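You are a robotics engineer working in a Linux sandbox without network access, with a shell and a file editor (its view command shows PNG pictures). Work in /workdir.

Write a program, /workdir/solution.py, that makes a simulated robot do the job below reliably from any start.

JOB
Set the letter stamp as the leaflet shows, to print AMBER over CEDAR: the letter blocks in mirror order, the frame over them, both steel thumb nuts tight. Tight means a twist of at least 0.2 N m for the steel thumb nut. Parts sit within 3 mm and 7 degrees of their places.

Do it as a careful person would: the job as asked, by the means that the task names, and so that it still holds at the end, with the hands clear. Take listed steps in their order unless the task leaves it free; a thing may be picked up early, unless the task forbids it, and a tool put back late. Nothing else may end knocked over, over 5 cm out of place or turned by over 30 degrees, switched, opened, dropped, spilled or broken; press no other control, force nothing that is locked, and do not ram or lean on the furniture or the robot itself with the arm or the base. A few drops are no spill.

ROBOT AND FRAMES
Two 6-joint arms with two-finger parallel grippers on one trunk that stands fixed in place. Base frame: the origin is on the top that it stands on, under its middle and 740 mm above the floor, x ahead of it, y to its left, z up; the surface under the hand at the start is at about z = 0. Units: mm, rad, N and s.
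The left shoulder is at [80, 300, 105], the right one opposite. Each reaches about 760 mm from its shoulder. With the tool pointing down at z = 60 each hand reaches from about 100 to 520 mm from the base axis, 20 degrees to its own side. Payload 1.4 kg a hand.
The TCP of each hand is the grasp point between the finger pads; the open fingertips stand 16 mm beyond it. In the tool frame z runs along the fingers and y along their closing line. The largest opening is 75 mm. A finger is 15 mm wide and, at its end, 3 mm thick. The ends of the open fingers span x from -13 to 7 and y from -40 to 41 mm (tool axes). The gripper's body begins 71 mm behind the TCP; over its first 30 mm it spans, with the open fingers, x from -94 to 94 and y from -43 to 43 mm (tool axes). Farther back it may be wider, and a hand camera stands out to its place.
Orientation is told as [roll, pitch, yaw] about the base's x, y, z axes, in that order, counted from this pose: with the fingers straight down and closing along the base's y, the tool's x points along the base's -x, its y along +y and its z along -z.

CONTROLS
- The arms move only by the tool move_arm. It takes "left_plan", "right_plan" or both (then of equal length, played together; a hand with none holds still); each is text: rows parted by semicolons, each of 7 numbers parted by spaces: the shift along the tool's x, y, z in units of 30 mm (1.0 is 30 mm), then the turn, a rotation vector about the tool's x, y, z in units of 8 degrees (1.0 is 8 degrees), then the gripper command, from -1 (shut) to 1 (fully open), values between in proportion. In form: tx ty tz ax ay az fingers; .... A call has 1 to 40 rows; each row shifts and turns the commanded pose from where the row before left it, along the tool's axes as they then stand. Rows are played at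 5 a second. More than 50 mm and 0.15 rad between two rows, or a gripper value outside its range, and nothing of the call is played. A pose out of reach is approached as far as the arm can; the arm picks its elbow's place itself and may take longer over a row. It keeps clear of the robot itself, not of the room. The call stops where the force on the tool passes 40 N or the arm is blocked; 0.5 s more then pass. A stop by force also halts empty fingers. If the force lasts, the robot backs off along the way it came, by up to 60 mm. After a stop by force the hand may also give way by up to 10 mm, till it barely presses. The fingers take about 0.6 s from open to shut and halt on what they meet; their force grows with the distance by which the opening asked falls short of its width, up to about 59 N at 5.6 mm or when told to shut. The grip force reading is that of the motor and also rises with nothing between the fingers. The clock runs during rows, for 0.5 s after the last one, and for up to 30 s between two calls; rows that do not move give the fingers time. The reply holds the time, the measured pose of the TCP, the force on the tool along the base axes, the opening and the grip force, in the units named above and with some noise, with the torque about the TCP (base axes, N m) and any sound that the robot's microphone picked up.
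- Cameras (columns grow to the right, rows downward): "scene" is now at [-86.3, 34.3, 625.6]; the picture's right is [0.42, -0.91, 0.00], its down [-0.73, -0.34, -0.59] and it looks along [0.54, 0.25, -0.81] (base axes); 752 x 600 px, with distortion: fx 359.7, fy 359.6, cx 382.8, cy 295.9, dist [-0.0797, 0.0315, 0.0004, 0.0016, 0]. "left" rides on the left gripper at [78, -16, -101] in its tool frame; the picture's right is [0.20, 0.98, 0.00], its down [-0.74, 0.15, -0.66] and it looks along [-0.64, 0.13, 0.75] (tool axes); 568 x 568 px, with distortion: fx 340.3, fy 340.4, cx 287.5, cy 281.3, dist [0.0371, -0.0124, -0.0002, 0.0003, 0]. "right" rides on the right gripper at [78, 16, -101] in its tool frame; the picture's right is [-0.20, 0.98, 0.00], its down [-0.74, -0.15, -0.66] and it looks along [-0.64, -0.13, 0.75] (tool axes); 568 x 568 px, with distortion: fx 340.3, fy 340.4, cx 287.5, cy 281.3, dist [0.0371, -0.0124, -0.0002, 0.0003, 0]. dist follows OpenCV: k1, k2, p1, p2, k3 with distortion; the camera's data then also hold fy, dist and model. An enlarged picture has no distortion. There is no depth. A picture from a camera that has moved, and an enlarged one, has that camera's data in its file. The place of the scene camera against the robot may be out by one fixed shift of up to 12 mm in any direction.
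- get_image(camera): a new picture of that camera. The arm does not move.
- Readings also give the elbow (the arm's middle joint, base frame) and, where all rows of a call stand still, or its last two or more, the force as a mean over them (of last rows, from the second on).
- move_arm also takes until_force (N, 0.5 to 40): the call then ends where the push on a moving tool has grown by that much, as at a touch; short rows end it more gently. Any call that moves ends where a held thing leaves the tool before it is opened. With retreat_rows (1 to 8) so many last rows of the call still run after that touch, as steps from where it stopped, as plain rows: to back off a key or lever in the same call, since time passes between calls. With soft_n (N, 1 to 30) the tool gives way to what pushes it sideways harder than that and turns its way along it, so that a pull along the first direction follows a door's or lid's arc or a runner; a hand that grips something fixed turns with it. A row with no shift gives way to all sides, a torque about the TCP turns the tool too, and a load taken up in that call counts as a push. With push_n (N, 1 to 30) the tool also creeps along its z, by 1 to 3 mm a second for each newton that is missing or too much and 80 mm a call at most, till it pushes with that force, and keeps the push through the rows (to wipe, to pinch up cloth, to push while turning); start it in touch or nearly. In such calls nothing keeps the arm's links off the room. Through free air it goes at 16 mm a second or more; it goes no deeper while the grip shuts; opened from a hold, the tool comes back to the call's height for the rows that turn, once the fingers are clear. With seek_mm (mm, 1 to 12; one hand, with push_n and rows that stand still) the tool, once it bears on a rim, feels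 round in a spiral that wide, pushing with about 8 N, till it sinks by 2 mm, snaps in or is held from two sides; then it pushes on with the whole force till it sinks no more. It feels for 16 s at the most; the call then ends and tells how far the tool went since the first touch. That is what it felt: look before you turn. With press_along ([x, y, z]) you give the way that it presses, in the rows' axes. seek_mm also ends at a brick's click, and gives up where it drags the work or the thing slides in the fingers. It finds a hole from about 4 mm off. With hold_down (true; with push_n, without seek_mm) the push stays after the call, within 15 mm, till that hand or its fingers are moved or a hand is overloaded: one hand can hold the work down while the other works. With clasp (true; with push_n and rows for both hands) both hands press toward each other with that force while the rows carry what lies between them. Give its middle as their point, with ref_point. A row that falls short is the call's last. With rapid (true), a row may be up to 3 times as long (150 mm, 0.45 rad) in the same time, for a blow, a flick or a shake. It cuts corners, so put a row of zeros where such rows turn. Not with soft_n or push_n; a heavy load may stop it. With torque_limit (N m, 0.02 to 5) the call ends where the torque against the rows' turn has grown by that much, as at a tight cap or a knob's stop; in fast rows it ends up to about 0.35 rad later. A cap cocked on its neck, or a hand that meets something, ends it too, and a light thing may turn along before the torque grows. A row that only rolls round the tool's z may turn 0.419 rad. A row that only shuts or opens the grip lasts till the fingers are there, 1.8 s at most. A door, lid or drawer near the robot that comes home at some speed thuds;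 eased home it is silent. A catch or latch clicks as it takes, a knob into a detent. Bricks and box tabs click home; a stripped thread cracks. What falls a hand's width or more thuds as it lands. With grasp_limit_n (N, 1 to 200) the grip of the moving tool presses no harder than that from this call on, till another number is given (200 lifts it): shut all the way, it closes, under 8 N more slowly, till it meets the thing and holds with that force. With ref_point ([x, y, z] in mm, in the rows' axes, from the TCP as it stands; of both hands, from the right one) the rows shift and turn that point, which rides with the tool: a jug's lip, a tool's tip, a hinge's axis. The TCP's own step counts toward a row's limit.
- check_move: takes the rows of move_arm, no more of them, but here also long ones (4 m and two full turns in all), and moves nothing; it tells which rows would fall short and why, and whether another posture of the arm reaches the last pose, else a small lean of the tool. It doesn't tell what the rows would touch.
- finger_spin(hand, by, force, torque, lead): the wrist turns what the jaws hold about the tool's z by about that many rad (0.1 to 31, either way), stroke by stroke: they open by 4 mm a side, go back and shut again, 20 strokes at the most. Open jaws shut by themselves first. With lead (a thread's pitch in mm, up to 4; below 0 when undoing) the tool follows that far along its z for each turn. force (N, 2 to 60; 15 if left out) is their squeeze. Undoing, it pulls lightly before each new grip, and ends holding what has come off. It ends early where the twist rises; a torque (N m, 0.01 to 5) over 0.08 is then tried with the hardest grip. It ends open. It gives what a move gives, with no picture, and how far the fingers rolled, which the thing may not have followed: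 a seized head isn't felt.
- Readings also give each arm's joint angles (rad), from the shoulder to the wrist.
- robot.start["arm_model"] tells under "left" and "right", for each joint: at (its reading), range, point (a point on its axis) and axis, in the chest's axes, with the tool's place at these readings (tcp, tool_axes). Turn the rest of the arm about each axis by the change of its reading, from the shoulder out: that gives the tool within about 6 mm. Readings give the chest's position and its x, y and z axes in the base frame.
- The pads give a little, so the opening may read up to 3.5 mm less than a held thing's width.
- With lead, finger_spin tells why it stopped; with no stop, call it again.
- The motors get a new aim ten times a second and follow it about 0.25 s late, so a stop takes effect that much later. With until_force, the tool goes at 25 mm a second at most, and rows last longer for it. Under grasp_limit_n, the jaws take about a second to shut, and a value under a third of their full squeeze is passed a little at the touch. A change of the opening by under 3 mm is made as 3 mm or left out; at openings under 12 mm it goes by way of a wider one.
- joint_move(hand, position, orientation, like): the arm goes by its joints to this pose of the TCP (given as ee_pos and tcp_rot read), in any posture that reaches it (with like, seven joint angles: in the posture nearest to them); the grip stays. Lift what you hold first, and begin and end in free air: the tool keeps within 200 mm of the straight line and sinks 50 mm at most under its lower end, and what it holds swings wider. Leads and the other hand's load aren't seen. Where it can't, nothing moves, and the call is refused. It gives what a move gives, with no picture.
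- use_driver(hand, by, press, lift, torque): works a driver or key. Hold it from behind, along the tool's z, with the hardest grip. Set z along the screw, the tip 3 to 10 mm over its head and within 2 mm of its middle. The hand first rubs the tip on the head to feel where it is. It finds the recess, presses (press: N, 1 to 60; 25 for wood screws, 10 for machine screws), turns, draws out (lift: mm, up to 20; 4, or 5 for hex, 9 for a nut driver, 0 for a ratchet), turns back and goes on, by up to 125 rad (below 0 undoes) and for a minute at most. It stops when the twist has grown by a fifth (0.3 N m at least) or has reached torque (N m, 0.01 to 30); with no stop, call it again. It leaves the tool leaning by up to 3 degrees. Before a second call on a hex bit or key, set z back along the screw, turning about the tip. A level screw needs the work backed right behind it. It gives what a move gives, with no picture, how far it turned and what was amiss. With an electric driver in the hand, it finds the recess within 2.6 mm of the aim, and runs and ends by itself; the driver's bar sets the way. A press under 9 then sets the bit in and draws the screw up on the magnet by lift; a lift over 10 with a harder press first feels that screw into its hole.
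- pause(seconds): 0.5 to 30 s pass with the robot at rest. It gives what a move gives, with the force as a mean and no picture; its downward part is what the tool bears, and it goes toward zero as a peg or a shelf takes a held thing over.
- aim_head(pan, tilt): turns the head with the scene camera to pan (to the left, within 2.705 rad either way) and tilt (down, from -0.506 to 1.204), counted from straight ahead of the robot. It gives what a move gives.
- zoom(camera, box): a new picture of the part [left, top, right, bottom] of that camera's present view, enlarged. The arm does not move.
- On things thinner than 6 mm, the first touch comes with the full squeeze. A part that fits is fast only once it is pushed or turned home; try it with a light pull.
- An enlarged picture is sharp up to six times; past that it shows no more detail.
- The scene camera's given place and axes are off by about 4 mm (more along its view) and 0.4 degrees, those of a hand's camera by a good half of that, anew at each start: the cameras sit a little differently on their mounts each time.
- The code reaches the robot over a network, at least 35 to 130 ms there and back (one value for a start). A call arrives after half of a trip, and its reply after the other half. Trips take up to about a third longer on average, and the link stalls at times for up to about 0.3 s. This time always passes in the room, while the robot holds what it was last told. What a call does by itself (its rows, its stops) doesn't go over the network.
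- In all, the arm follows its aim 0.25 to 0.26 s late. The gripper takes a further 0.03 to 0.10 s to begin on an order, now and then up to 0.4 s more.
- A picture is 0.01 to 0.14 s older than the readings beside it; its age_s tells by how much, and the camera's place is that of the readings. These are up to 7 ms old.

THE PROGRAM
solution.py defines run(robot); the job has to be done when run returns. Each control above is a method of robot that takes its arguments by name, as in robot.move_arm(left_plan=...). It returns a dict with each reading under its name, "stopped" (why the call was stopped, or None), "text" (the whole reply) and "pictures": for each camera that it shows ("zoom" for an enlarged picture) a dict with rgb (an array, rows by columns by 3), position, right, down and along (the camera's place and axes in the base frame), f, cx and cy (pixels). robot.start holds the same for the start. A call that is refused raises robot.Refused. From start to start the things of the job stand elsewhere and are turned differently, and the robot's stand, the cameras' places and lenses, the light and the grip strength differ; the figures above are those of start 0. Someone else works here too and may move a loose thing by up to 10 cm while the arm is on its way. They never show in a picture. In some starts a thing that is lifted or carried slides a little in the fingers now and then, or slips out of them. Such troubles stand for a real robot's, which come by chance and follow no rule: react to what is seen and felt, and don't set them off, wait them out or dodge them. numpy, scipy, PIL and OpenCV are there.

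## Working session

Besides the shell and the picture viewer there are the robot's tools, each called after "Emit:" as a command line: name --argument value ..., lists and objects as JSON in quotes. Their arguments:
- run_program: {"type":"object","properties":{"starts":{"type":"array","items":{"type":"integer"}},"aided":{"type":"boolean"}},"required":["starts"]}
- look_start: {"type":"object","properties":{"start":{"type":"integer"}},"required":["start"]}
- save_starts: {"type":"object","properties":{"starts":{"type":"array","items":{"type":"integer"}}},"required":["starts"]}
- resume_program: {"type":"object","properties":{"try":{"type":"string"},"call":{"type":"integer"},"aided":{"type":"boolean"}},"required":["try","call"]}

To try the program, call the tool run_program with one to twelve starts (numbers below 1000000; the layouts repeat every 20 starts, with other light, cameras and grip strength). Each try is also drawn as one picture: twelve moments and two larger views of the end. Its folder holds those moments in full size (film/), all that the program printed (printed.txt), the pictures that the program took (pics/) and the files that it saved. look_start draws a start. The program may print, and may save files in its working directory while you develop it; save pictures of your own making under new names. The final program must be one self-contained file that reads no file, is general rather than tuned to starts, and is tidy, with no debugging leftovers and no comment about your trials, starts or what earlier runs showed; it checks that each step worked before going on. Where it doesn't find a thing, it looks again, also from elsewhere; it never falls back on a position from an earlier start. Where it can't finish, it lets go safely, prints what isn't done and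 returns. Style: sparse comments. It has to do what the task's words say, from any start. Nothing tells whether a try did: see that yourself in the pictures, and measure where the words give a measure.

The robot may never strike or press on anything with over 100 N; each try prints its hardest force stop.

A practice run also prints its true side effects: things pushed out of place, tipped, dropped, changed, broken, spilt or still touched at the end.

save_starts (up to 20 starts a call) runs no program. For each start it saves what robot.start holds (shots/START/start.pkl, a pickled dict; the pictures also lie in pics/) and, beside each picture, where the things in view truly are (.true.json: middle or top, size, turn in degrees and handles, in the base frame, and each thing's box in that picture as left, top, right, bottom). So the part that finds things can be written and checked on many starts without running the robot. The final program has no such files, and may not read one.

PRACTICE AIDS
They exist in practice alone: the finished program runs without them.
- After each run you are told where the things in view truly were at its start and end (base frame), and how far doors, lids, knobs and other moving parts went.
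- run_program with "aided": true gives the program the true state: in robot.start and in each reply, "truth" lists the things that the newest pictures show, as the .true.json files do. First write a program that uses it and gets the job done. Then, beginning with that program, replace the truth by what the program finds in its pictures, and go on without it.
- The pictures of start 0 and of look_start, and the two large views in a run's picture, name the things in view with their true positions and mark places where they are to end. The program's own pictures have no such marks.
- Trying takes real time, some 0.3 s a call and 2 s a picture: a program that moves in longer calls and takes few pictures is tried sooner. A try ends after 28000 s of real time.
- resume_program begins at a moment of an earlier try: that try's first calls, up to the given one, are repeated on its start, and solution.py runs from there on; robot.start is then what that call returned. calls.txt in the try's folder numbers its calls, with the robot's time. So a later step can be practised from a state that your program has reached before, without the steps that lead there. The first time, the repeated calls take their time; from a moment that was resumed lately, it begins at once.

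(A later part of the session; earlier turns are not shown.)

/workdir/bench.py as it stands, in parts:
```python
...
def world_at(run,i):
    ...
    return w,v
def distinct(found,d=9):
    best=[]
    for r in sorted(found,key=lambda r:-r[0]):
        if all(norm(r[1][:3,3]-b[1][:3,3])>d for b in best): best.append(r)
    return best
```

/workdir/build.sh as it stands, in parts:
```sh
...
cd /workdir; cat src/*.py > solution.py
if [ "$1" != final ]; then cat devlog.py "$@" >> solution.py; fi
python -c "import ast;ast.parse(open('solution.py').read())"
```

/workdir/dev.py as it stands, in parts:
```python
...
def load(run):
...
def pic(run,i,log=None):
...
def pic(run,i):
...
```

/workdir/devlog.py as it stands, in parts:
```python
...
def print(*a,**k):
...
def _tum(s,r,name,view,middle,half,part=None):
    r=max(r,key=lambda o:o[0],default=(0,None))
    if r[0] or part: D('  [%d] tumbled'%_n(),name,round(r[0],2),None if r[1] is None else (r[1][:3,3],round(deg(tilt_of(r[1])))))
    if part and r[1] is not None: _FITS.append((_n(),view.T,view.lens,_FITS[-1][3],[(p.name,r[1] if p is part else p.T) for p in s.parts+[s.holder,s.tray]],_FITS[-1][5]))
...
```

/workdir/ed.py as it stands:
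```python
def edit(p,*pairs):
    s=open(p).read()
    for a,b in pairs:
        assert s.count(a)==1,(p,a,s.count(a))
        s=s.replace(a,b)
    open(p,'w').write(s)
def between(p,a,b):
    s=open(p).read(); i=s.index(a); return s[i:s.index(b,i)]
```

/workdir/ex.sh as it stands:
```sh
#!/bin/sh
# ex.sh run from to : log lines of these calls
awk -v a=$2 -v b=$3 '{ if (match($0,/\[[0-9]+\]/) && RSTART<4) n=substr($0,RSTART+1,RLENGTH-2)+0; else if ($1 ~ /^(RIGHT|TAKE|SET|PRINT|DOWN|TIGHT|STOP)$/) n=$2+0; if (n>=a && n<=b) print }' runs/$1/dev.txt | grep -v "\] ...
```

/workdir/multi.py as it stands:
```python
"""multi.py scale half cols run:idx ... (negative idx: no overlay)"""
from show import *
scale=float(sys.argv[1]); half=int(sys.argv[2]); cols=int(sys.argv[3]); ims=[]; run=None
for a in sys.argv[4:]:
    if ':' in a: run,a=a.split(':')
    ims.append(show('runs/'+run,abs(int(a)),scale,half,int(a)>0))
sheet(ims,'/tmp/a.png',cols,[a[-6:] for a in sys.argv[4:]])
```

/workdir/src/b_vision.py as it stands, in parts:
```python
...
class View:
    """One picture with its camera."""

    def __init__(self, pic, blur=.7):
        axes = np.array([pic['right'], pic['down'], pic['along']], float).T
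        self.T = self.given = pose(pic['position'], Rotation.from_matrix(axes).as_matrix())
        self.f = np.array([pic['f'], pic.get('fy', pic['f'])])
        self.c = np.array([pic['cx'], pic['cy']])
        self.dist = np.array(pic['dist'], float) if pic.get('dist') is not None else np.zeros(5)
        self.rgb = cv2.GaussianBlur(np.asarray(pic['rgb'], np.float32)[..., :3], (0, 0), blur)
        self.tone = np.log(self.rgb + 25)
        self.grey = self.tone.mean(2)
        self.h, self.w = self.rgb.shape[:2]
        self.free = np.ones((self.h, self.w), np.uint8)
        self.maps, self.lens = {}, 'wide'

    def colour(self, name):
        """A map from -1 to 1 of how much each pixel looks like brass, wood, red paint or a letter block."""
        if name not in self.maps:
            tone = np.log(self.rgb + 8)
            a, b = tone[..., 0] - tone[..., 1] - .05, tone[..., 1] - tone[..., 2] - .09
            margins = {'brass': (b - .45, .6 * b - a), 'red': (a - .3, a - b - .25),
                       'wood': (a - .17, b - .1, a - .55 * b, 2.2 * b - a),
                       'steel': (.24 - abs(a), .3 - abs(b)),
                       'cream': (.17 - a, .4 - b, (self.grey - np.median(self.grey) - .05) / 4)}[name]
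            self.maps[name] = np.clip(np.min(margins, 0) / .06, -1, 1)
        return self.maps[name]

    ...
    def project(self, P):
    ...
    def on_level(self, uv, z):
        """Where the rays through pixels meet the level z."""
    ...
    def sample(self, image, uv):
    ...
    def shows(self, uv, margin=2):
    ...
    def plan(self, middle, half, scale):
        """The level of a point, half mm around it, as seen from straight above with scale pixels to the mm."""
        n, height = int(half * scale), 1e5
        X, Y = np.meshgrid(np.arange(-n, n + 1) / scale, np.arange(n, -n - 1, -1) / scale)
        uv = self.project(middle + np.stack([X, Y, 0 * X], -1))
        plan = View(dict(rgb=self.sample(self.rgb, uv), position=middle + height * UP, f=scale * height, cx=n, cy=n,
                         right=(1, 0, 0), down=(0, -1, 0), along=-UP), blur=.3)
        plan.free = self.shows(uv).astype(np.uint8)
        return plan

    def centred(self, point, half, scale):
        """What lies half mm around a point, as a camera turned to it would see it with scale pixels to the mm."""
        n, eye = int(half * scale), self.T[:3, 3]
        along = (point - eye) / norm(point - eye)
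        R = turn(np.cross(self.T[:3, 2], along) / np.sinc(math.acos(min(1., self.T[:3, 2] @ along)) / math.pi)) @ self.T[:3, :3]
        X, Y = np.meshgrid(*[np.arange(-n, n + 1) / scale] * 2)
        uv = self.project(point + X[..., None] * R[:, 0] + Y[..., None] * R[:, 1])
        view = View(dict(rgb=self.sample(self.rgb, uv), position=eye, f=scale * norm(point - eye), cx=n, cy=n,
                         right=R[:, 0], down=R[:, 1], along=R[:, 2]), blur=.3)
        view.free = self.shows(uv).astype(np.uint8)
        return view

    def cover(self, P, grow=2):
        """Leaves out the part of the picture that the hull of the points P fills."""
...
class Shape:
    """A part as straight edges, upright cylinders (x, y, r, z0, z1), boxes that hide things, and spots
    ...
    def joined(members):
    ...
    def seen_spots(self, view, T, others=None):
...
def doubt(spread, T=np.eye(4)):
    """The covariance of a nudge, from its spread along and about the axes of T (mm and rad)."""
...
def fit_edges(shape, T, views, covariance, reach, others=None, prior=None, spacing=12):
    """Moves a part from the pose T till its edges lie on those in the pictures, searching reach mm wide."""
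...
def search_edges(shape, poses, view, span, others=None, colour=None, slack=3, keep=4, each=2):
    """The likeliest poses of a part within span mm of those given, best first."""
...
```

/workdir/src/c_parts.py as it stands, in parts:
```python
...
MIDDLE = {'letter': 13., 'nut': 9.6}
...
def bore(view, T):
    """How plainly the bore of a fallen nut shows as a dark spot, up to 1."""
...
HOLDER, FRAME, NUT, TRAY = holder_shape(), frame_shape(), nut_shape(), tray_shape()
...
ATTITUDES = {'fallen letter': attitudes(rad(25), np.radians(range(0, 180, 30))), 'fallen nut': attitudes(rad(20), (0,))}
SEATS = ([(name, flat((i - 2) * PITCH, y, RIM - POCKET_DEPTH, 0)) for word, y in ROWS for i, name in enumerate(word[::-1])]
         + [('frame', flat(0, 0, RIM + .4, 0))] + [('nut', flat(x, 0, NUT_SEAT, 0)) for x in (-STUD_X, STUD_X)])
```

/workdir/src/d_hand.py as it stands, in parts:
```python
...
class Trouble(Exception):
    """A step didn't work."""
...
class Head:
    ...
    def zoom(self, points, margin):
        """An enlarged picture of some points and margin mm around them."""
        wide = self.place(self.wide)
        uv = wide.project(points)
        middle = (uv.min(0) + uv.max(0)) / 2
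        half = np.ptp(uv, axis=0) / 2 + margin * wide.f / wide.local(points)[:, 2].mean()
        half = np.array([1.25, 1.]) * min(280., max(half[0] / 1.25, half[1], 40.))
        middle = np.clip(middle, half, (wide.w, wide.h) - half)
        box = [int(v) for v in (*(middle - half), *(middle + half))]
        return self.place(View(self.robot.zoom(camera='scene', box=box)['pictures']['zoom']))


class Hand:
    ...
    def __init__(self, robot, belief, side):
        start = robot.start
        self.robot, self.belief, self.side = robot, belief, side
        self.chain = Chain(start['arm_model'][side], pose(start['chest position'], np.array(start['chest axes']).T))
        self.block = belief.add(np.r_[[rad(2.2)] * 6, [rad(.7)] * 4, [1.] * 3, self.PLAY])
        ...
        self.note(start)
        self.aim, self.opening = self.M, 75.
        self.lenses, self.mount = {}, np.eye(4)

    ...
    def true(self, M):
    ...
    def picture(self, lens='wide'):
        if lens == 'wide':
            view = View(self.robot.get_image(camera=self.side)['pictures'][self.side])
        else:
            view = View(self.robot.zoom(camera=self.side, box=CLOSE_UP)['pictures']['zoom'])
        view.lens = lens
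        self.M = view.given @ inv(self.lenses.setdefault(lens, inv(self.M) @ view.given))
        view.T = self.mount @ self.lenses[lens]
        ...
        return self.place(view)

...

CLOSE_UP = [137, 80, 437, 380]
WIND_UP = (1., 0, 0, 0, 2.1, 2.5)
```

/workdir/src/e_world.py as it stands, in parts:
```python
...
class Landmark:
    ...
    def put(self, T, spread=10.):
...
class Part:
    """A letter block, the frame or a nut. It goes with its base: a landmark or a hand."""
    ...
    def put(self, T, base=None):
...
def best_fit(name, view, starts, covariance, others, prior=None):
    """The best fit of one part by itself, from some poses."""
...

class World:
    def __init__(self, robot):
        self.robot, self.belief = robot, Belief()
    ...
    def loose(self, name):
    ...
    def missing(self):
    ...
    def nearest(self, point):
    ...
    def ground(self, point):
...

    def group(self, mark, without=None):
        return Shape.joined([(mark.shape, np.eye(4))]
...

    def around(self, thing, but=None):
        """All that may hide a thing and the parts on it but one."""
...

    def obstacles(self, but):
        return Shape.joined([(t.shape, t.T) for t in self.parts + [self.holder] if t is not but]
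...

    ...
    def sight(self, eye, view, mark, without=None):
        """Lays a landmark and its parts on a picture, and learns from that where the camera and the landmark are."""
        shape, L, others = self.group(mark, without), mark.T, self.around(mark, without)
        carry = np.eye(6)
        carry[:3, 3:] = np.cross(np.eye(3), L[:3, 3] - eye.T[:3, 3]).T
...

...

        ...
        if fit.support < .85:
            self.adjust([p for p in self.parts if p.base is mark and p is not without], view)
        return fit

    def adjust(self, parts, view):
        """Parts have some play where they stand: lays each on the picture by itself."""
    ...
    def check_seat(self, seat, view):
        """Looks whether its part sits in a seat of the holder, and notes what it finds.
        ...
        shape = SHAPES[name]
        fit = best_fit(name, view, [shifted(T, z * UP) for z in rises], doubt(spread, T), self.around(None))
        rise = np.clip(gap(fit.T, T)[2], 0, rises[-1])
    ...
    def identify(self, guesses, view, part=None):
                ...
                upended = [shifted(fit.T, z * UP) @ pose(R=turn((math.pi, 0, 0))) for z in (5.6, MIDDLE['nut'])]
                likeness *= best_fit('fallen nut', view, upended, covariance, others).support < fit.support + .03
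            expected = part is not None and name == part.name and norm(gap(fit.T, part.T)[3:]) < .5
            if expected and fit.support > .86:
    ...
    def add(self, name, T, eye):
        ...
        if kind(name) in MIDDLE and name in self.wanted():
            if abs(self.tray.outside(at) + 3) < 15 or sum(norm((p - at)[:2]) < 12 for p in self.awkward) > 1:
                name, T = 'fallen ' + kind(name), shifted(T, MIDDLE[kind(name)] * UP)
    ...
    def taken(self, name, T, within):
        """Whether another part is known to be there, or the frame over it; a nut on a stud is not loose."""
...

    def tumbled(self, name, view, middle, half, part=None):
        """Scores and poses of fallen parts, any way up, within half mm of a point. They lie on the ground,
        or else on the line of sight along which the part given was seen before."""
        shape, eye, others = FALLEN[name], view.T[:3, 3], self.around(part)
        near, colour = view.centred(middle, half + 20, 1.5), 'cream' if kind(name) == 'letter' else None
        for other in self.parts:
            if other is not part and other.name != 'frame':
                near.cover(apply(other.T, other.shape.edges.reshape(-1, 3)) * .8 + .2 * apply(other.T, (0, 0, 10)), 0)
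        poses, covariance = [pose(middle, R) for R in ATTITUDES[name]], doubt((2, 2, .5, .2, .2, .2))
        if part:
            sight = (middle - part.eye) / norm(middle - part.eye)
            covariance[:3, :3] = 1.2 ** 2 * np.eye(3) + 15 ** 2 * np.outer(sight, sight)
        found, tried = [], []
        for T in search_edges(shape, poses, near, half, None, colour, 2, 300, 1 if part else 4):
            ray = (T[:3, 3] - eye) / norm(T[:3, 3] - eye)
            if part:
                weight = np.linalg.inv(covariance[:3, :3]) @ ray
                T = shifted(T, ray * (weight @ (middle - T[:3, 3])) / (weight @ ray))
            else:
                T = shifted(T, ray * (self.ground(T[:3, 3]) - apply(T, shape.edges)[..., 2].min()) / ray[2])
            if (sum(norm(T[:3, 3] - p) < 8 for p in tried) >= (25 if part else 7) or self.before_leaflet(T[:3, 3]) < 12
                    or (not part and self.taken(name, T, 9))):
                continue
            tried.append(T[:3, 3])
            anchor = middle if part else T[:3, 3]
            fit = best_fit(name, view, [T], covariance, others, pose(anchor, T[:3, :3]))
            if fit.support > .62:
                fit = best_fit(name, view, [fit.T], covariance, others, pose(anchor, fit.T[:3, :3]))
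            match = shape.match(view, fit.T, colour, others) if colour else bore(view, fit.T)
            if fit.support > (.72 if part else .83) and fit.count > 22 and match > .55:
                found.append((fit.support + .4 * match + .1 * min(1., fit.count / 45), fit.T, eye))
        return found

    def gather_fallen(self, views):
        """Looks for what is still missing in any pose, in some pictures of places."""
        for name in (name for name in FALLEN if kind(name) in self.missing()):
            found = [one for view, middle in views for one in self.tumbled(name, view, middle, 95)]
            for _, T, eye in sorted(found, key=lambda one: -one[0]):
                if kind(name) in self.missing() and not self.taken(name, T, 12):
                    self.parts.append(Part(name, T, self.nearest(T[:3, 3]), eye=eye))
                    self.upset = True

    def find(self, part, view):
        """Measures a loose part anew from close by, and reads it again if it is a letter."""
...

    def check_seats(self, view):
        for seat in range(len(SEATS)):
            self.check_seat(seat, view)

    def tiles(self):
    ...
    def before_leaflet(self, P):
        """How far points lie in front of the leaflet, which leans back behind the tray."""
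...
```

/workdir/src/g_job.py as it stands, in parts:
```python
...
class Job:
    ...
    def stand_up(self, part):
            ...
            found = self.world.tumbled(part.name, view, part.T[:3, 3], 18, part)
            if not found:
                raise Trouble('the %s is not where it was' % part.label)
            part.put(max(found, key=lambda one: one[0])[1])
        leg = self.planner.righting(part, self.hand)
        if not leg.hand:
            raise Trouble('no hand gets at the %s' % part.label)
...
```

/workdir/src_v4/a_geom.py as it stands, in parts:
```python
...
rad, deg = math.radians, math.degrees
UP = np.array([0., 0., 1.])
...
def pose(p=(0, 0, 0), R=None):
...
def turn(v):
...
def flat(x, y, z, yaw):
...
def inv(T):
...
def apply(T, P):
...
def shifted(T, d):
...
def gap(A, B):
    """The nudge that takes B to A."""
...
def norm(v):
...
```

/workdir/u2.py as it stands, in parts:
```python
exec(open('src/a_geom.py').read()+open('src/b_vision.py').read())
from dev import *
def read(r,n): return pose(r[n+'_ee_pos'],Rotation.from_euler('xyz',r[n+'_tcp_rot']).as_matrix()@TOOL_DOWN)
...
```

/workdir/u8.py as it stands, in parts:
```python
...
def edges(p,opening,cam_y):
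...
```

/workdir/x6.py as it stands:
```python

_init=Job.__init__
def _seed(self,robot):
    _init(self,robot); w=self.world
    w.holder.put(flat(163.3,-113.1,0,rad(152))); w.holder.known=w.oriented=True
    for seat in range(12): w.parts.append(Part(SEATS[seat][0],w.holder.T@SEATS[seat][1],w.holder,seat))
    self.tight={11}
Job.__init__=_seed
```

View /tmp/a.png

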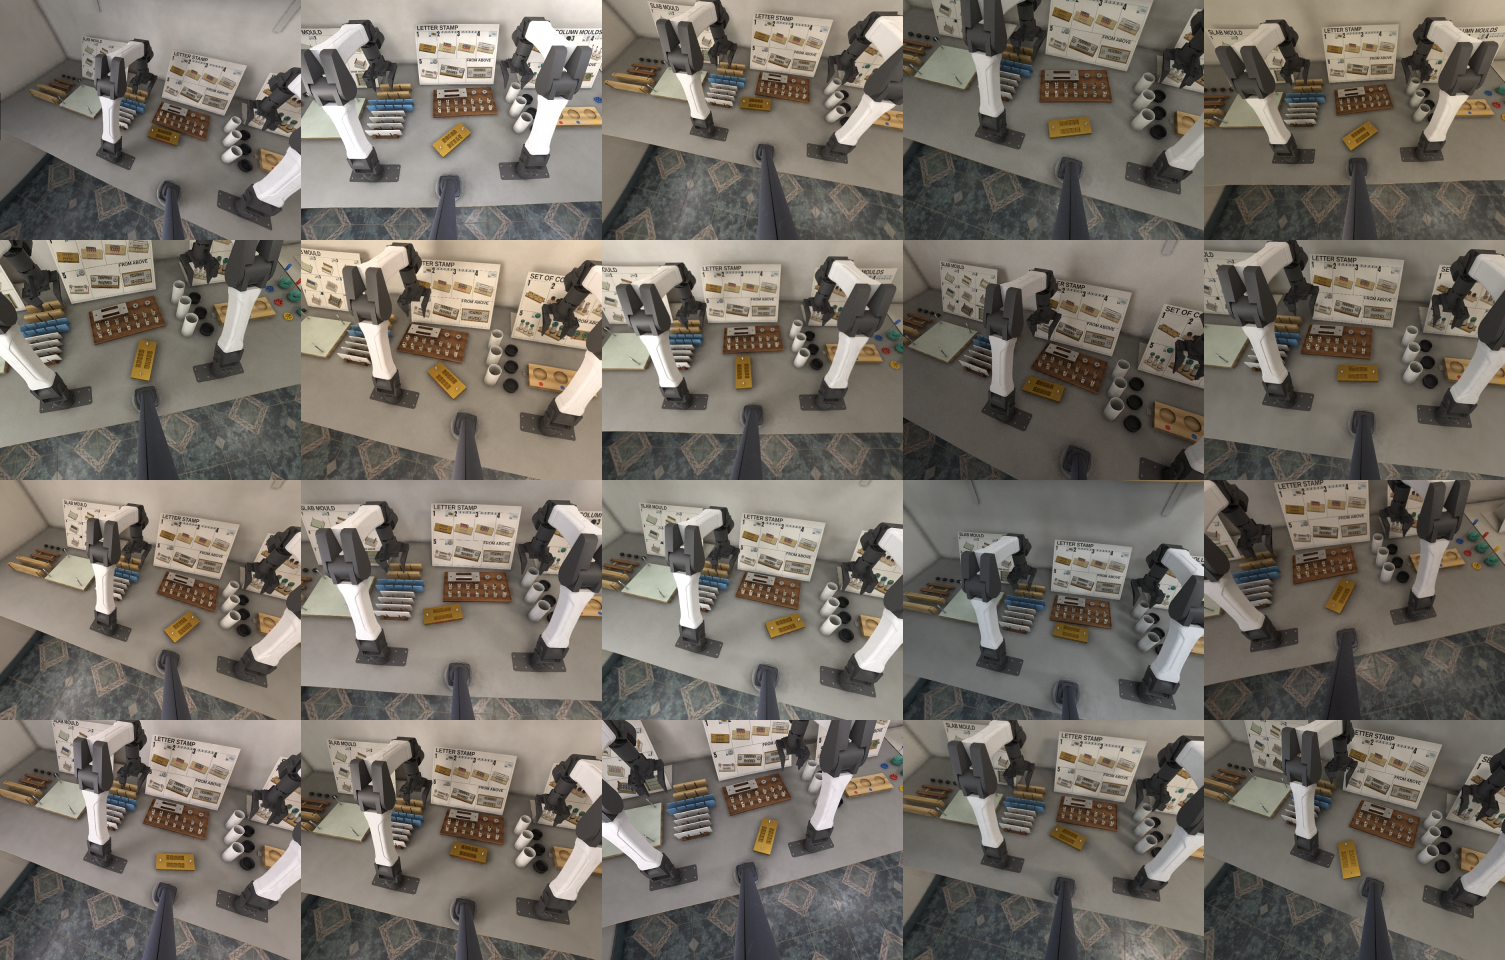

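```bash
cd /workdir && cat > /tmp/z11.py <<'EOF'
exec(open('bench.py').read())
import os
rows=[]
for s in sorted(os.listdir('shots'),key=int):
    st=pickle.load(open('shots/%s/start.pkl'%s,'rb'))
    v=View(st['pictures']['scene']); th=json.load(open('shots/%s/pics/000_scene.true.json'%s))['things']
    H=[t for t in th if 'holder' in t['name']][0]; Fr=[t for t in th if 'frame' in t['name']]
    if not Fr: continue
    Fr=Fr[0]; tray=flat(*Fr['centre'][:2],0,rad(Fr['yaw']))@pose((60,-47,0)); holder=flat(*H['centre'][:2],0,rad(H['yaw']))
    if tray[0,3]>Fr['centre'][0]: tray=flat(*Fr['centre'][:2],0,rad(Fr['yaw']+180))@pose((60,-47,0))
    t=np.log(v.rgb+8); a,b=t[...,0]-t[...,1],t[...,1]-t[...,2]
    row=[int(s),np.median(a),np.median(b),np.median(v.rgb)]
    for shape,U in ((TRAY,tray),(HOLDER,holder)):
        uv,sign=shape.seen_spots(v,U); uv=uv[sign>0]
        row+=[np.percentile(v.sample(a,uv),65),np.percentile(v.sample(b,uv),65)]
    for k in ('left','right'):
        h=View(st['pictures'][k]); t=np.log(h.rgb+8); a,b=t[...,0]-t[...,1],t[...,1]-t[...,2]
        row+=[np.median(a[440:540,150:400]),np.median(b[440:540,150:400]),np.median(a),np.median(b)]
    rows.append(row)
R=np.array(rows); np.save('/tmp/R.npy',R)
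def st(n,x): print('%-14s mean %.3f sd %.3f min %.2f max %.2f'%(n,x.mean(),x.std(),x.min(),x.max()))
st('cast a',R[:,1]);st('cast b',R[:,2]); st('bright',R[:,3])
for n,i in (('wood',4),('brass',6)):
    for j,c in enumerate('ab'): st(n+' '+c,R[:,i+j]); st(' balanced',R[:,i+j]-R[:,1+j])
for j,n in enumerate(('body a','body b','all a','all b')): st('hand '+n,np.r_[R[:,8+j],R[:,12+j]])
EOF
python /tmp/z11.py
```

```text
cast a         mean 0.044 sd 0.024 min -0.02 max 0.09
cast b         mean 0.079 sd 0.029 min 0.02 max 0.14
bright         mean 111.509 sd 15.681 min 76.38 max 156.45
wood a         mean 0.343 sd 0.052 min 0.15 max 0.42
 balanced      mean 0.299 sd 0.046 min 0.10 max 0.34
wood b         mean 0.380 sd 0.061 min 0.18 max 0.48
 balanced      mean 0.302 sd 0.051 min 0.14 max 0.36
brass a        mean 0.276 sd 0.027 min 0.21 max 0.34
 balanced      mean 0.232 sd 0.015 min 0.19 max 0.26
brass b        mean 0.880 sd 0.045 min 0.76 max 0.99
 balanced      mean 0.801 sd 0.029 min 0.73 max 0.88
hand body a    mean 0.032 sd 0.033 min -0.05 max 0.15
hand body b    mean 0.044 sd 0.034 min -0.02 max 0.12
hand all a     mean 0.045 sd 0.032 min -0.04 max 0.14
hand all b     mean 0.081 sd 0.033 min 0.01 max 0.15
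```

```bash
cd /workdir && cat > /tmp/e3.py <<'EOF'
from ed import *
edit('src/b_vision.py',
("def __init__(self, pic, blur=.7):","def __init__(self, pic, cast=(0, 0), blur=.7):"),
("""        self.maps, self.lens = {}, 'wide'
""",'''        self.maps, self.lens, self.cast = {}, 'wide', cast

    def balance(self, region=np.s_[:, :]):
        """Takes the camera's colour cast from a region that is mostly grey."""
        self.cast = np.median(-np.diff(np.log(self.rgb[region].reshape(-1, 3) + 8)), axis=0)
        return self.cast
'''),
("a, b = tone[..., 0] - tone[..., 1] - .05, tone[..., 1] - tone[..., 2] - .09","a, b = np.moveaxis(-np.diff(tone) - np.float32(self.cast), 2, 0)"),
("how much each pixel looks like brass, wood, red paint or a letter block","how much each pixel looks like some material"),
("along=-UP), blur=.3)","along=-UP), self.cast, .3)"),
("along=R[:, 2]), blur=.3)","along=R[:, 2]), self.cast, .3)"))
edit('src/d_hand.py',
("""['pictures']['scene'])
""","""['pictures']['scene'])
        self.wide.balance()
"""),
("box=box)['pictures']['zoom']))","box=box)['pictures']['zoom'], wide.cast))"),
("self.lenses, self.mount = {}, np.eye(4)","self.lenses, self.mount, self.cast = {}, np.eye(4), (0, 0)"),
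("""['pictures'][self.side])
        else:
            view = View(self.robot.zoom(camera=self.side, box=CLOSE_UP)['pictures']['zoom'])
""","""['pictures'][self.side])
            self.cast = view.balance(GRIPPER_IN_VIEW)
        else:
            view = View(self.robot.zoom(camera=self.side, box=CLOSE_UP)['pictures']['zoom'], self.cast)
"""),
("CLOSE_UP = [137, 80, 437, 380]\n","CLOSE_UP, GRIPPER_IN_VIEW = [137, 80, 437, 380], np.s_[440:540, 150:400]\n"))
p='src/e_world.py'
edit(p,
(between(p,"    def group(self","    def obstacles("),'''    def around(self, *things):
        """All that may hide some things."""
        return Shape.joined([(t.shape, t.T) for t in self.parts + [self.holder] if t not in things])

'''),
("""        shape, L, others = self.group(mark, without), mark.T, self.around(mark, without)
""","""        members = [p for p in self.parts if p.base is mark and p is not without and p.name not in FALLEN]
        shape = Shape.joined([(mark.shape, np.eye(4))] + [(p.shape, p.local) for p in members])
        L, others = mark.T, self.around(mark, *members)
"""),
("self.adjust([p for p in self.parts if p.base is mark and p is not without], view)","self.adjust(members, view)"),
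("self.around(None)","self.around()"),
("""        for seat in range(len(SEATS)):
            self.check_seat(seat, view)
""","""        for seat in range(10 if all(map(self.seated, range(11))) else 0, len(SEATS)):
            self.check_seat(seat, view)
"""),
("""    def check_seats(self, view):
""",'''    def check_seats(self, view):
        """Letters that were seen in their pockets stay there once the frame is on."""
'''),
(between(p,"    def tumbled(","    def find(self"),'''    def tumbled(self, name, view, middle, half, part=None):
        """Scores and poses of fallen parts, any way up, within half mm of a point. They lie on the ground,
        or else on the line of sight along which the part given was seen before."""
        shape, eye, others = FALLEN[name], view.T[:3, 3], self.around(part)
        near, colour = view.centred(middle, half + 20, 1.5), 'cream' if kind(name) == 'letter' else 'steel'
        for other in self.parts:
            if other is not part and other.name != 'frame':
                near.cover(apply(other.T, other.shape.edges.reshape(-1, 3) * .8 + (0, 0, 2)), 0)
        covariance = doubt((2, 2, .5, .2, .2, .2))
        if part:
            sight = (middle - part.eye) / norm(middle - part.eye)
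            covariance[:3, :3] = 1.2 ** 2 * np.eye(3) + 15 ** 2 * np.outer(sight, sight)

        def placed(T):
            ray = (T[:3, 3] - eye) / norm(T[:3, 3] - eye)
            if part:
                weight = np.linalg.inv(covariance[:3, :3]) @ ray
                return shifted(T, ray * (weight @ (middle - T[:3, 3])) / (weight @ ray))
            return shifted(T, ray * (self.ground(T[:3, 3]) - apply(T, shape.edges)[..., 2].min()) / ray[2])

        def fitted(T):
            anchor = middle if part else T[:3, 3]
            fit = best_fit(name, view, [T], covariance, others, pose(anchor, T[:3, :3]))
            if fit.support > .55:
                fit = best_fit(name, view, [fit.T], covariance, others, pose(anchor, fit.T[:3, :3]))
            match = shape.match(view, fit.T, colour, others)
            free = near.shows(near.project(apply(fit.T, shape.spots[:, :3]))).mean()
            detail = bore(view, fit.T) if colour == 'steel' else 1.
            score = fit.support + .25 * (match + detail) + .002 * fit.count + .2 * free - .75
            return score * (fit.count > (22 if part else 40) and match > .55), fit.T

        found, tried = [], []
        for T in map(placed, search_edges(shape, [pose(middle, R) for R in ATTITUDES[name]], near, half, None, colour, 2,
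                                          300, 1 if part else 4)):
            if (sum(norm(T[:3, 3] - p) < 8 for p in tried) < (25 if part else 7) and self.before_leaflet(T[:3, 3]) > 12
                    and (part or not self.taken(name, T, 9))):
                tried.append(T[:3, 3])
                found.append(fitted(T))
        for score, T in distinct(found)[:2 if colour == 'steel' else 0]:
            found += [fitted(placed(pose(T[:3, 3], R))) for R in ATTITUDES[name] if score > .6]
        return [(score, T) for score, T in distinct(found) if score > (.72 if part else .83)]

    def gather_fallen(self, views):
        """Looks for what is still missing in any pose, in some pictures of places."""
        for name in (name for name in FALLEN if kind(name) in self.missing()):
            found = [(score - .1 * self.failures(T), T, view.T[:3, 3])
                     for view, middle in views for score, T in self.tumbled(name, view, middle, 95)]
            for score, T, eye in sorted(found, key=lambda one: -one[0]):
                if score > .7 and kind(name) in self.missing() and not self.taken(name, T, 12):
                    self.parts.append(Part(name, T, self.nearest(T[:3, 3]), eye=eye))
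                    self.upset = True

    def failures(self, T):
        """How often a hand came for a part at T in vain."""
        return sum(norm((p - T[:3, 3])[:2]) < 15 for p in self.awkward)

'''),
("sum(norm((p - at)[:2]) < 12 for p in self.awkward) > 1","self.failures(T) > 1"),
('''class World:
''','''def distinct(found):
    """Of some scores and poses, the best at each place, best first."""
    best = []
    for score, T in sorted(found, key=lambda one: -one[0]):
        if all(norm(T[:3, 3] - U[:3, 3]) > 10 for _, U in best):
            best.append((score, T))
    return best


class World:
'''))
edit('src/g_job.py',
("""            if not found:
                raise Trouble('the %s is not where it was' % part.label)
            part.put(max(found, key=lambda one: one[0])[1])
""","""            if not found:
                self.world.awkward.append(middle)
                raise Trouble('the %s is not where it was' % part.label)
            part.put(found[0][1])
"""))
edit('bench.py',("def distinct(found,d=9):","def distinct_(found,d=9):"))
EOF
PYTHONPATH=. python /tmp/e3.py && grep -n "View(" src/*.py show.py | cut -c1-140
cat > /tmp/z12.py <<'EOF'
exec(open('bench.py').read())
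import os,re
# bore of upright nuts in all logged finds and first surveys; the upended test
for run in sorted(os.listdir('runs')):
    if run<'025' or run>'028': continue
    txt=open('runs/%s/dev.txt'%run).read(); log=load('runs/'+run); out=[]
    idx=[int(m) for m in re.findall(r'\[(\d+)\] find nut',txt)]+[int(m) for m in re.findall(r'\[(\d+)\] gather',txt)][:2]
    for i in idx:
        w,v=world_at(run,i)
        for p in w.loose('nut'):
            if p.T[2,3]>10 or not v.shows(v.project(apply(p.T,(0,0,15))),30): continue
            cov=doubt((2,2,.05,1e-4,1e-4,1e-4)); o=w.around(p)
            f=best_fit('nut',v,[p.T],cov,o); f=best_fit('nut',v,[f.T],cov,o)
            up=best_fit('fallen nut',v,[shifted(f.T,z*UP)@pose(R=turn((math.pi,0,0))) for z in (5.6,9.6)],cov,o)
            out.append((f.support,up.support-f.support,bore(v,shifted(f.T,9.6*UP)),i))
    if out:
        o=np.array(out); print(run,len(o),'min support %.2f max upended %.2f min bore %.2f'%(o[:,0].min(),o[:,1].max(),o[:,2].min()),[tuple(np.round(x,2).tolist()) for x in o if x[1]>-.02 or x[2]<.7])
EOF
python /tmp/z12.py
```

```text
src/b_vision.py:78:        plan = View(dict(rgb=self.sample(self.rgb, uv), position=middle + height * UP, f=scale * height, cx=n, cy=n,
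src/b_vision.py:90:        view = View(dict(rgb=self.sample(self.rgb, uv), position=eye, f=scale * norm(point - eye), cx=n, cy=n,
src/d_hand.py:61:        self.wide = View(self.robot.get_image(camera='scene')['pictures']['scene'])
src/d_hand.py:74:        return self.place(View(self.robot.zoom(camera='scene', box=box)['pictures']['zoom'], wide.cast))
src/d_hand.py:127:            view = View(self.robot.get_image(camera=self.side)['pictures'][self.side])
src/d_hand.py:130:            view = View(self.robot.zoom(camera=self.side, box=CLOSE_UP)['pictures']['zoom'], self.cast)
src/d_hand.py:140:        view = View(self.robot.get_image(camera=self.side)['pictures'][self.side])
show.py:9:    v=View(pic(run,i))
025_start28 8 min support 0.87 max upended -0.21 min bore 1.00 []
025_start29 8 min support 0.82 max upended -0.18 min bore 1.00 []
025_start30 6 min support 0.87 max upended -0.31 min bore 1.00 []
025_start31 2 min support 0.92 max upended -0.28 min bore 1.00 []
026_start31 14 min support 0.80 max upended -0.28 min bore 1.00 []
026_start32 8 min support 0.89 max upended -0.19 min bore 1.00 []
026_start33 8 min support 0.84 max upended -0.28 min bore 1.00 []
026_start34 8 min support 0.88 max upended -0.13 min bore 1.00 []
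027_start35 8 min support 0.86 max upended -0.24 min bore 1.00 []
027_start36 9 min support 0.59 max upended 0.03 min bore 0.00 [(0.59, 0.01, 0.0, 256.0), (0.59, 0.03, 0.0, 258.0)]
027_start37 9 min support 0.82 max upended -0.08 min bore 0.00 [(0.82, -0.08, 0.0, 467.0)]
027_start38 10 min support 0.84 max upended -0.26 min bore 1.00 []
```

```bash
cd /workdir && cat > /tmp/e4.py <<'EOF'
from ed import *
edit('src/e_world.py',
("""                likeness *= best_fit('fallen nut', view, upended, covariance, others).support < fit.support + .03
""","""                likeness = bore(view, shifted(fit.T, MIDDLE['nut'] * UP))
                likeness *= best_fit('fallen nut', view, upended, covariance, others).support < fit.support
"""))
edit('show.py',("v=View(pic(run,i))","v=View(pic(run,i),(.045,.08))"))
edit('devlog.py',("    r=max(r,key=lambda o:o[0],default=(0,None))\n","    r=r[0] if r else (0,None)\n"))
EOF
PYTHONPATH=. python /tmp/e4.py && ./build.sh x6.py
```

```text
(no output)
```

Emit:
resume_program --try "027_start37" --call 438 --aided true

```text
start 37: the program ran to its end; ended at 1986 s after 283 calls; force stops 1, the hardest at 53 N; side effects: none; picture: runs/033_start37/film.png
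truly, at the start (base frame, mm): brass letter holder middle [146.0, -117.0, 21.0], turned 151.0 degrees; letter a middle [370.0, -6.0, 19.0], turned -85.0 degrees; letter a middle [373.0, -48.0, 19.0], turned -85.0 degrees; letter b middle [376.0, -90.0, 19.0], turned -85.0 degrees; letter c middle [380.0, -131.0, 19.0], turned -85.0 degrees; letter d middle [383.0, -173.0, 19.0], turned -85.0 degrees; letter e middle [386.0, -215.0, 19.0], turned -85.0 degrees; letter e middle [390.0, -257.0, 19.0], turned -85.0 degrees; letter m middle [333.0, -93.0, 19.0], turned -85.0 degrees; letter r middle [339.0, -177.0, 19.0], turned -85.0 degrees; letter r middle [343.0, -219.0, 19.0], turned -85.0 degrees; locking frame middle [433.0, -67.0, 21.0], turned -85.0 degrees; steel thumb nut middle [442.0, -185.0, 14.0], turned 95.0 degrees; steel thumb nut middle [447.0, -242.0, 14.0], turned 95.0 degrees; letter t middle [346.0, -261.0, 19.0], turned -85.0 degrees; long divider middle [398.0, 190.0, 29.0], turned -90.0 degrees
truly, at the end (base frame, mm): brass letter holder middle [147.0, -116.0, 21.0], turned 151.0 degrees; letter a middle [169.0, -109.0, 25.0], turned 151.0 degrees; letter a middle [112.0, -117.0, 25.0], turned 152.0 degrees; letter b middle [139.0, -132.0, 25.0], turned 151.0 degrees; letter c middle [128.0, -86.0, 25.0], turned 152.0 degrees; letter d middle [155.0, -101.0, 25.0], turned 151.0 degrees; letter e middle [142.0, -94.0, 25.0], turned 152.0 degrees; letter e middle [152.0, -139.0, 25.0], turned 151.0 degrees; letter m middle [125.0, -124.0, 25.0], turned 151.0 degrees; letter r middle [166.0, -146.0, 25.0], turned 150.0 degrees; letter r middle [182.0, -116.0, 25.0], turned 151.0 degrees; locking frame middle [148.0, -117.0, 24.0], turned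 -28.0 degrees; steel thumb nut middle [203.0, -147.0, 35.0], turned 104.0 degrees; steel thumb nut middle [356.0, -203.0, 19.0], turned -149.0 degrees; mould pipe middle [253.0, -425.0, 50.0], turned -90.0 degrees; mould pipe middle [343.0, -425.0, 50.0], turned -90.0 degrees
Looking again: the tray is not where it was
Looking again: the left hand stopped: out of reach
Looking again: the right hand stopped: stopped in row 25 (right hand): the force on the tool passed its limit at 53 N (the re
Looking again: the left hand stopped: out of reach
Looking again: the left hand stopped: out of reach
Looking again: the right hand stopped: out of reach
Looking again: the left hand stopped: out of reach
Looking again: the fallen nut is not where it was
Looking again: the left hand stopped: out of reach
Looking again: the left hand stopped: out of reach
Looking again: the left hand stopped: out of reach
Looking again: the left hand stopped: out of reach
Not done: the nut is not in its place
calls 284 pics 138
```

```bash
cd /workdir && ./ex.sh 033_start37 0 290 150 | grep -v "seat 1[012]\|gather\|sight head\|survey\|orient" | head -90
```

```text
fingers left True [0.94 1.43 2.06 -0. -0.01 -0.02]
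fingers right True [-0.49 -0.12 0.8 -0.2 -0.03 0.12]
 [12] tumbled fallen nut 0.96 [394.19, -214.3 , 11.8 ]), 178)
 [14] sight left holder [8.16, 18.5 , -1.8 , 4.75, 1.41, 0.08]), 0.9, 309) 0.6
RIGHT 14 fallen nut right cost 63.0 w 25.4 phi -150 pick [0.5 -0.04 -0.87] put [-0.69 -0. -0.72] at [400. -210. 19.52] tilt 106
 [17] sight right tray [-17.66, -2.55, -8.84, -1.33, 3.24, 4.62]), 0.8, 148) 3.6
 [19] sight right tray [1.97, 2.33, 0.71, 0.14, 0.08, 0. ]), 0.76, 150) 0.4
 [19] tumbled fallen nut 0.83 [408.5 , -221.4 , 3.78]), 33)
RIGHT 19 fallen nut right cost 20.5 w 25.4 phi 20 pick [-0.12 -0.34 -0.93] put [0.24 -0. -0.97] at [400. -210. 16.52] tilt 6
TAKE 19 fallen nut right lean 20
 [21] sight right tray None 0.3
PRINT 21 Looking again: the tray is not where it was
 [33] tumbled fallen nut 0.94 [396.42, -221.98, 15.77]), 177)
RIGHT 33 fallen nut right cost 45.6 w 25.4 phi -150 pick [0.46 0.02 -0.89] put [-0.69 0. -0.72] at [400. -210. 19.6] tilt 106
 [35] sight right tray [1.7 , -6.47, -0.88, -0.44, 0.08, 0.39]), 0.81, 174) 0.3
 [37] sight right tray [0.63, 0.52, 0.35, -0.12, 0.08, 0.01]), 0.74, 156) 0.5
 [37] tumbled fallen nut 0.83 [400.02, -224.5 , 16.65]), 176)
RIGHT 37 fallen nut right cost 38.5 w 25.4 phi -150 pick [0.44 -0.04 -0.9 ] put [-0.69 0. -0.72] at [400. -210. 19.52] tilt 106
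TAKE 37 fallen nut right lean 150
 [39] sight right tray [-0.19, -0.46, 1.93, 0.47, 0.16, 0.66]), 0.87, 105) 0.2
 [39] find fallen nut [3.11 0.67 0.75 -1.08 0.66 -0.23] 0.2
 [41] sight right tray [-0.47, -0.19, 0.57, 0.09, 0.02, 0.08]), 0.86, 105) 0.2
 [41] find fallen nut [0.06 -0.22 0.57 -0.9 -0.59 -0.06] 0.1
 [41] settled [-0.52 -0.2 1.16 -0.94 -0.66 0.13]
 [43] grip 24.8 True
 [44] sight right tray [0.86, -0.17, 2.97, -0.64, 0.32, 0. ]), 0.86, 112) 0.2
 [45] in_hand fallen nut standing [3.32 -0.13 -0.01 0.01 -2.57 0. ] 0.72 76
DOWN 45 fallen nut slid 0.0
 [53] touch [1.2 0.8 0.1 2.9 5.3]
 [71] tumbled fallen nut 0.87 [48.44, -21.24, 13.2 ]), 101)
RIGHT 71 fallen nut right cost 53.5 w 25.4 phi 110 pick [0.12 0.41 -0.9 ] put [0.24 0. -0.97] at [370. -180. 19.16] tilt 96
 STOP 72 None clock: 1222.3 | left_ee_pos: [60.5, 1.5, 139.4] | left_tcp_rot: [0.012, -0.17, -1.836] | left_wrist_force: [5.7, -1.0, 7.5] | left_torqu
PRINT 72 Looking again: the left hand stopped: out of reach
 [84] tumbled fallen nut 0.86 [399.5 , -220.05, 19.32]), 100)
RIGHT 84 fallen nut right cost 29.9 w 25.4 phi -85 pick [0.26 0.03 -0.97] put [0.24 0. -0.97] at [400. -210. 19.26] tilt 99
 [86] sight right tray [-1.68, -0.74, -0.47, -0.19, 0.04, -0.08]), 0.82, 170) 0.2
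 [88] sight right tray [0.45, 0.69, 0.45, -0.11, 0.11, 0.06]), 0.79, 166) 0.2
 [88] tumbled fallen nut 0.81 [395.56, -219.14, 22.97]), 72)
RIGHT 88 fallen nut right cost 8.6 w 25.4 phi -60 pick [0.19 0.28 -0.94] put [-0.69 0. -0.72] at [370. -210. 17.48] tilt 16
TAKE 88 fallen nut right lean 60
 [90] sight right tray [-2.55, -1.03, -0.3 , -0.11, 0.15, 0.08]), 0.71, 124) 0.4
 [90] find fallen nut [0.22 1.41 0.01 -0.54 -0. 1.6 ] 0.1
 [92] sight right tray [0.15, 0.1 , 0.15, 0.05, 0.02, 0.06]), 0.76, 125) 0.2
 [92] find fallen nut [0.03 -0.2 -0.03 -0.63 -1.19 1.36] 0.1
 [94] sight right tray [-0.09, 1.29, 1.01, -0.94, 0.02, 0.01]), 0.73, 125) 0.4
 [94] find fallen nut [3.6 -1.81 0.08 -0.06 1.49 0.89] 0.1
 [96] sight right tray [-1.43, 5.9 , 4.16, -0.15, -0.21, 0.78]), 0.77, 126) 0.4
 [96] find fallen nut [-3.27 -1.14 -0.06 0.75 -4.31 -3.83] 0.1
 [98] sight right tray [0.02, 0.77, -1.49, -0.67, 0.01, 0. ]), 0.73, 125) 0.4
 [98] find fallen nut [-0.64 -0.07 -0.03 0.13 -1.74 -1.02] 0.1
 [98] settled [-0.75 0.68 -2.29 -0.26 -1.43 -1.1 ]
 [100] grip 15.6 False
 [101] sight right tray [-0.01, 0.59, 1.47, 0.07, 0.11, 0.14]), 0.69, 129) 0.4
 [102] in_hand fallen nut standing [-2.36 0. 0.2 -0. 0.04 -0. ] 0.68 47
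DOWN 102 fallen nut slid 0.0
 [114] touch [0.1 0.5 0.9 0.6 0.4 1. 0.6 2.5 3.5 5.3]
 [132] tumbled fallen nut 0.88 [49.28, -12.36, 13.57]), 101)
RIGHT 132 fallen nut left cost 53.0 w 25.4 phi 80 pick [-0.36 0.03 -0.93] put [-0.24 0. -0.97] at [160. -30. 12.8] tilt 94
 STOP 133 stopped in row 25 (right hand): the force on the tool passed its limit at 53 N 
PRINT 133 Looking again: the right hand stopped: stopped in row 25 (right hand): the force on the tool passed its limit at 53 N 
 [148] tumbled fallen nut 0.84 [46.94, -20.38, 13.58]), 102)
RIGHT 148 fallen nut right cost 60.5 w 25.4 phi 85 pick [-0.29 0.38 -0.88] put [-0.24 0. -0.97] at [400. -60. 19.35] tilt 99
 STOP 149 None clock: 1464.0 | left_ee_pos: [55.0, 5.1, 157.4] | left_tcp_rot: [-0.014, -0.148, -1.831] | left_wrist_force: [5.5, -2.2, 5.3] | left_to
PRINT 149 Looking again: the left hand stopped: out of reach
 [164] tumbled fallen nut 0.89 [61.5 , -22.08, 13.22]), 79)
RIGHT 164 fallen nut right cost 14.9 w 25.4 phi -45 pick [0.55 -0. -0.83] put [-0.47 0. -0.88] at [160. -30. 11.36] tilt 17
 STOP 165 None clock: 1527.6 | left_ee_pos: [61.6, -6.3, 134.7] | left_tcp_rot: [-0.052, 0.047, -2.1] | left_wrist_force: [3.4, -1.6, 5.8] | left_torq
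PRINT 165 Looking again: the left hand stopped: out of reach
 [180] tumbled fallen nut 0.86 [49.37, -12.36, 13.21]), 101)
RIGHT 180 fallen nut left cost 47.9 w 25.4 phi 80 pick [-0.36 -0.05 -0.93] put [-0.24 -0. -0.97] at [160. -30. 12.79] tilt 94
 STOP 181 None clock: 1592.3 | left_ee_pos: [249.0, 353.2, 164.2] | left_tcp_rot: [0.025, -0.08, 0.257] | left_wrist_force: [-0.4, -0.5, -0.4] | left_
PRINT 181 Looking again: the right hand stopped: out of reach
 [196] tumbled fallen nut 0.85 [47.37, -17.37, 13.56]), 101)
RIGHT 196 fallen nut right cost 54.5 w 25.4 phi 110 pick [0.12 0.44 -0.89] put [0.24 0. -0.97] at [250. 0. 12.94] tilt 96
 STOP 197 None clock: 1662.4 | left_ee_pos: [98.2, 17.0, 165.2] | left_tcp_rot: [0.079, -0.208, -0.248] | left_wrist_force: [27.4, 1.2, 15.5] | left_t
PRINT 197 Looking again: the left hand stopped: out of reach
 [209] tumbled fallen nut 0.85 [178.89, -134.82, 34.17]), 87)
RIGHT 209 fallen nut right cost 37.0 w 25.4 phi -65 pick [0.36 -0.3 -0.88] put [-0.69 0. -0.72] at [370. -210. 17.83] tilt 21
 [211] sight right holder [4.7 , 0.16, 7.27, -0.48, 0.16, -0.38]), 0.85, 365) 0.2
 [213] sight right holder [-0.54, -0.09, 0.32, -0.14, 0.06, 0.1 ]), 0.87, 370) 0.2
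 [213] tumbled fallen nut 0.84 [176.73, -133.98, 40.07]), 120)
RIGHT 213 fallen nut right cost 45.7 w 25.4 phi 115 pick [-0.13 0.43 -0.89] put [0.24 -0. -0.97] at [250. -60. 13.23] tilt 101
TAKE 213 fallen nut right lean 115
 [215] sight right holder [-3.74, 2.1 , 2.46, 0.13, 0.69, 0.26]), 0.8, 326) 0.5
PRINT 215 Looking again: the fallen nut is not where it was
 [230] tumbled fallen nut 0.86 [48.95, -15.51, 13.61]), 102)
RIGHT 230 fallen nut left cost 53.2 w 25.4 phi 85 pick [-0.29 -0.09 -0.95] put [-0. 0. -1.] at [250. 0. 12.87] tilt 85
 STOP 231 None clock: 1786.9 | left_ee_pos: [58.7, 4.2, 163.8] | left_tcp_rot: [0.002, -0.009, -2.049] | left_wrist_force: [7.5, 1.7, 2.7] | left_torq
PRINT 231 Looking again: the left hand stopped: out of reach
 [246] tumbled fallen nut 0.86 [47.13, -16.56, 13.57]), 101)
```

```bash
cd /workdir && python multi.py .8 0 3 033_start37:17 19 37 88 96 101
```

```text
(no output)
```

View /tmp/a.png

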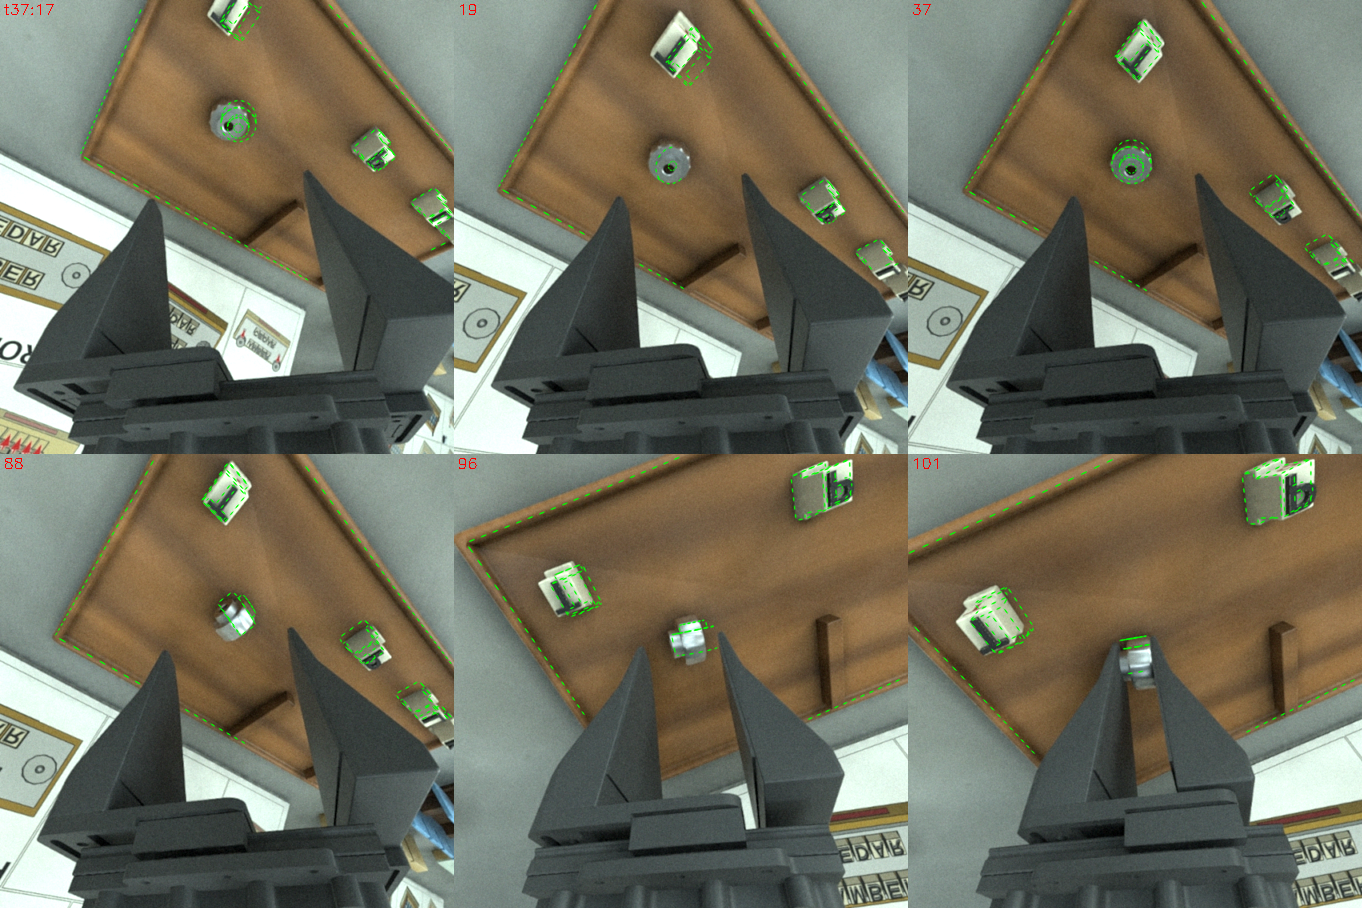

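```bash
cd /workdir && cat > /tmp/z13.py <<'EOF'
exec(open('bench.py').read())
for i in (17,19,37,88,96,101):
    w,v=world_at('033_start37',i); m=w.tray; L=m.T
    members=[p for p in w.parts if p.base is m]
    shape=Shape.joined([(m.shape,np.eye(4))]+[(p.shape,p.local) for p in members]); others=w.around(m,*members)
    pivot=v.on_level((v.w/2,v.h/3),10)[0]
    carry=np.eye(6); carry[:3,3:]=np.cross(np.eye(3),L[:3,3]-pivot).T
    S=carry@doubt([4,4,6,.02,.02,.02])@carry.T
    def fitted(U):
        fit=fit_edges(shape,U,[v],S,4.5,others,L)
        for _ in range(4 if fit.support<.9 else 0):
            again=fit_edges(shape,fit.T,[v],S,6,others,L)
            if again.support<fit.support+.01: break
            fit=again
        return fit
    t=time.time(); f=fitted(L); out=['%.2f'%f.support]
    for d in np.r_[np.eye(3),-np.eye(3)]*(6,6,9):
        g=fitted(shifted(f.T,d)); out.append('%.2f'%g.support)
        if g.support>f.support+.02: f=g
    print(i,*out,(apply(f.T@inv(L),pivot)-pivot),gap(f.T,L)[3:]*57,round(time.time()-t,1))
EOF
python /tmp/z13.py
```

```text
17 0.79 0.80 0.76 0.80 0.79 0.80 0.79 [ 0.42  1.08 -0.66] [-0.01  0.06  0.01] 0.4
19 0.75 0.74 0.73 0.76 0.75 0.76 0.75 [0.28 0.03 0.16] [-0.04  0.22  0.1 ] 0.5
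37 0.76 0.77 0.74 0.94 0.95 0.94 0.94 [-1.87 -0.55  8.69] [-0.43  0.87 -0.09] 0.5
88 0.92 0.92 0.75 0.91 0.91 0.92 0.91 [-1.83 -0.31  8.43] [-0.42  0.79 -0.13] 0.4
96 0.79 0.79 0.78 0.76 0.89 0.89 0.79 [-1.6  -3.36  4.69] [ 0.83  1.02 -1.03] 0.4
101 0.70 0.69 0.68 0.84 0.83 0.84 0.84 [-1.68 -3.25  3.55] [ 0.95  0.52 -0.95] 0.4
```

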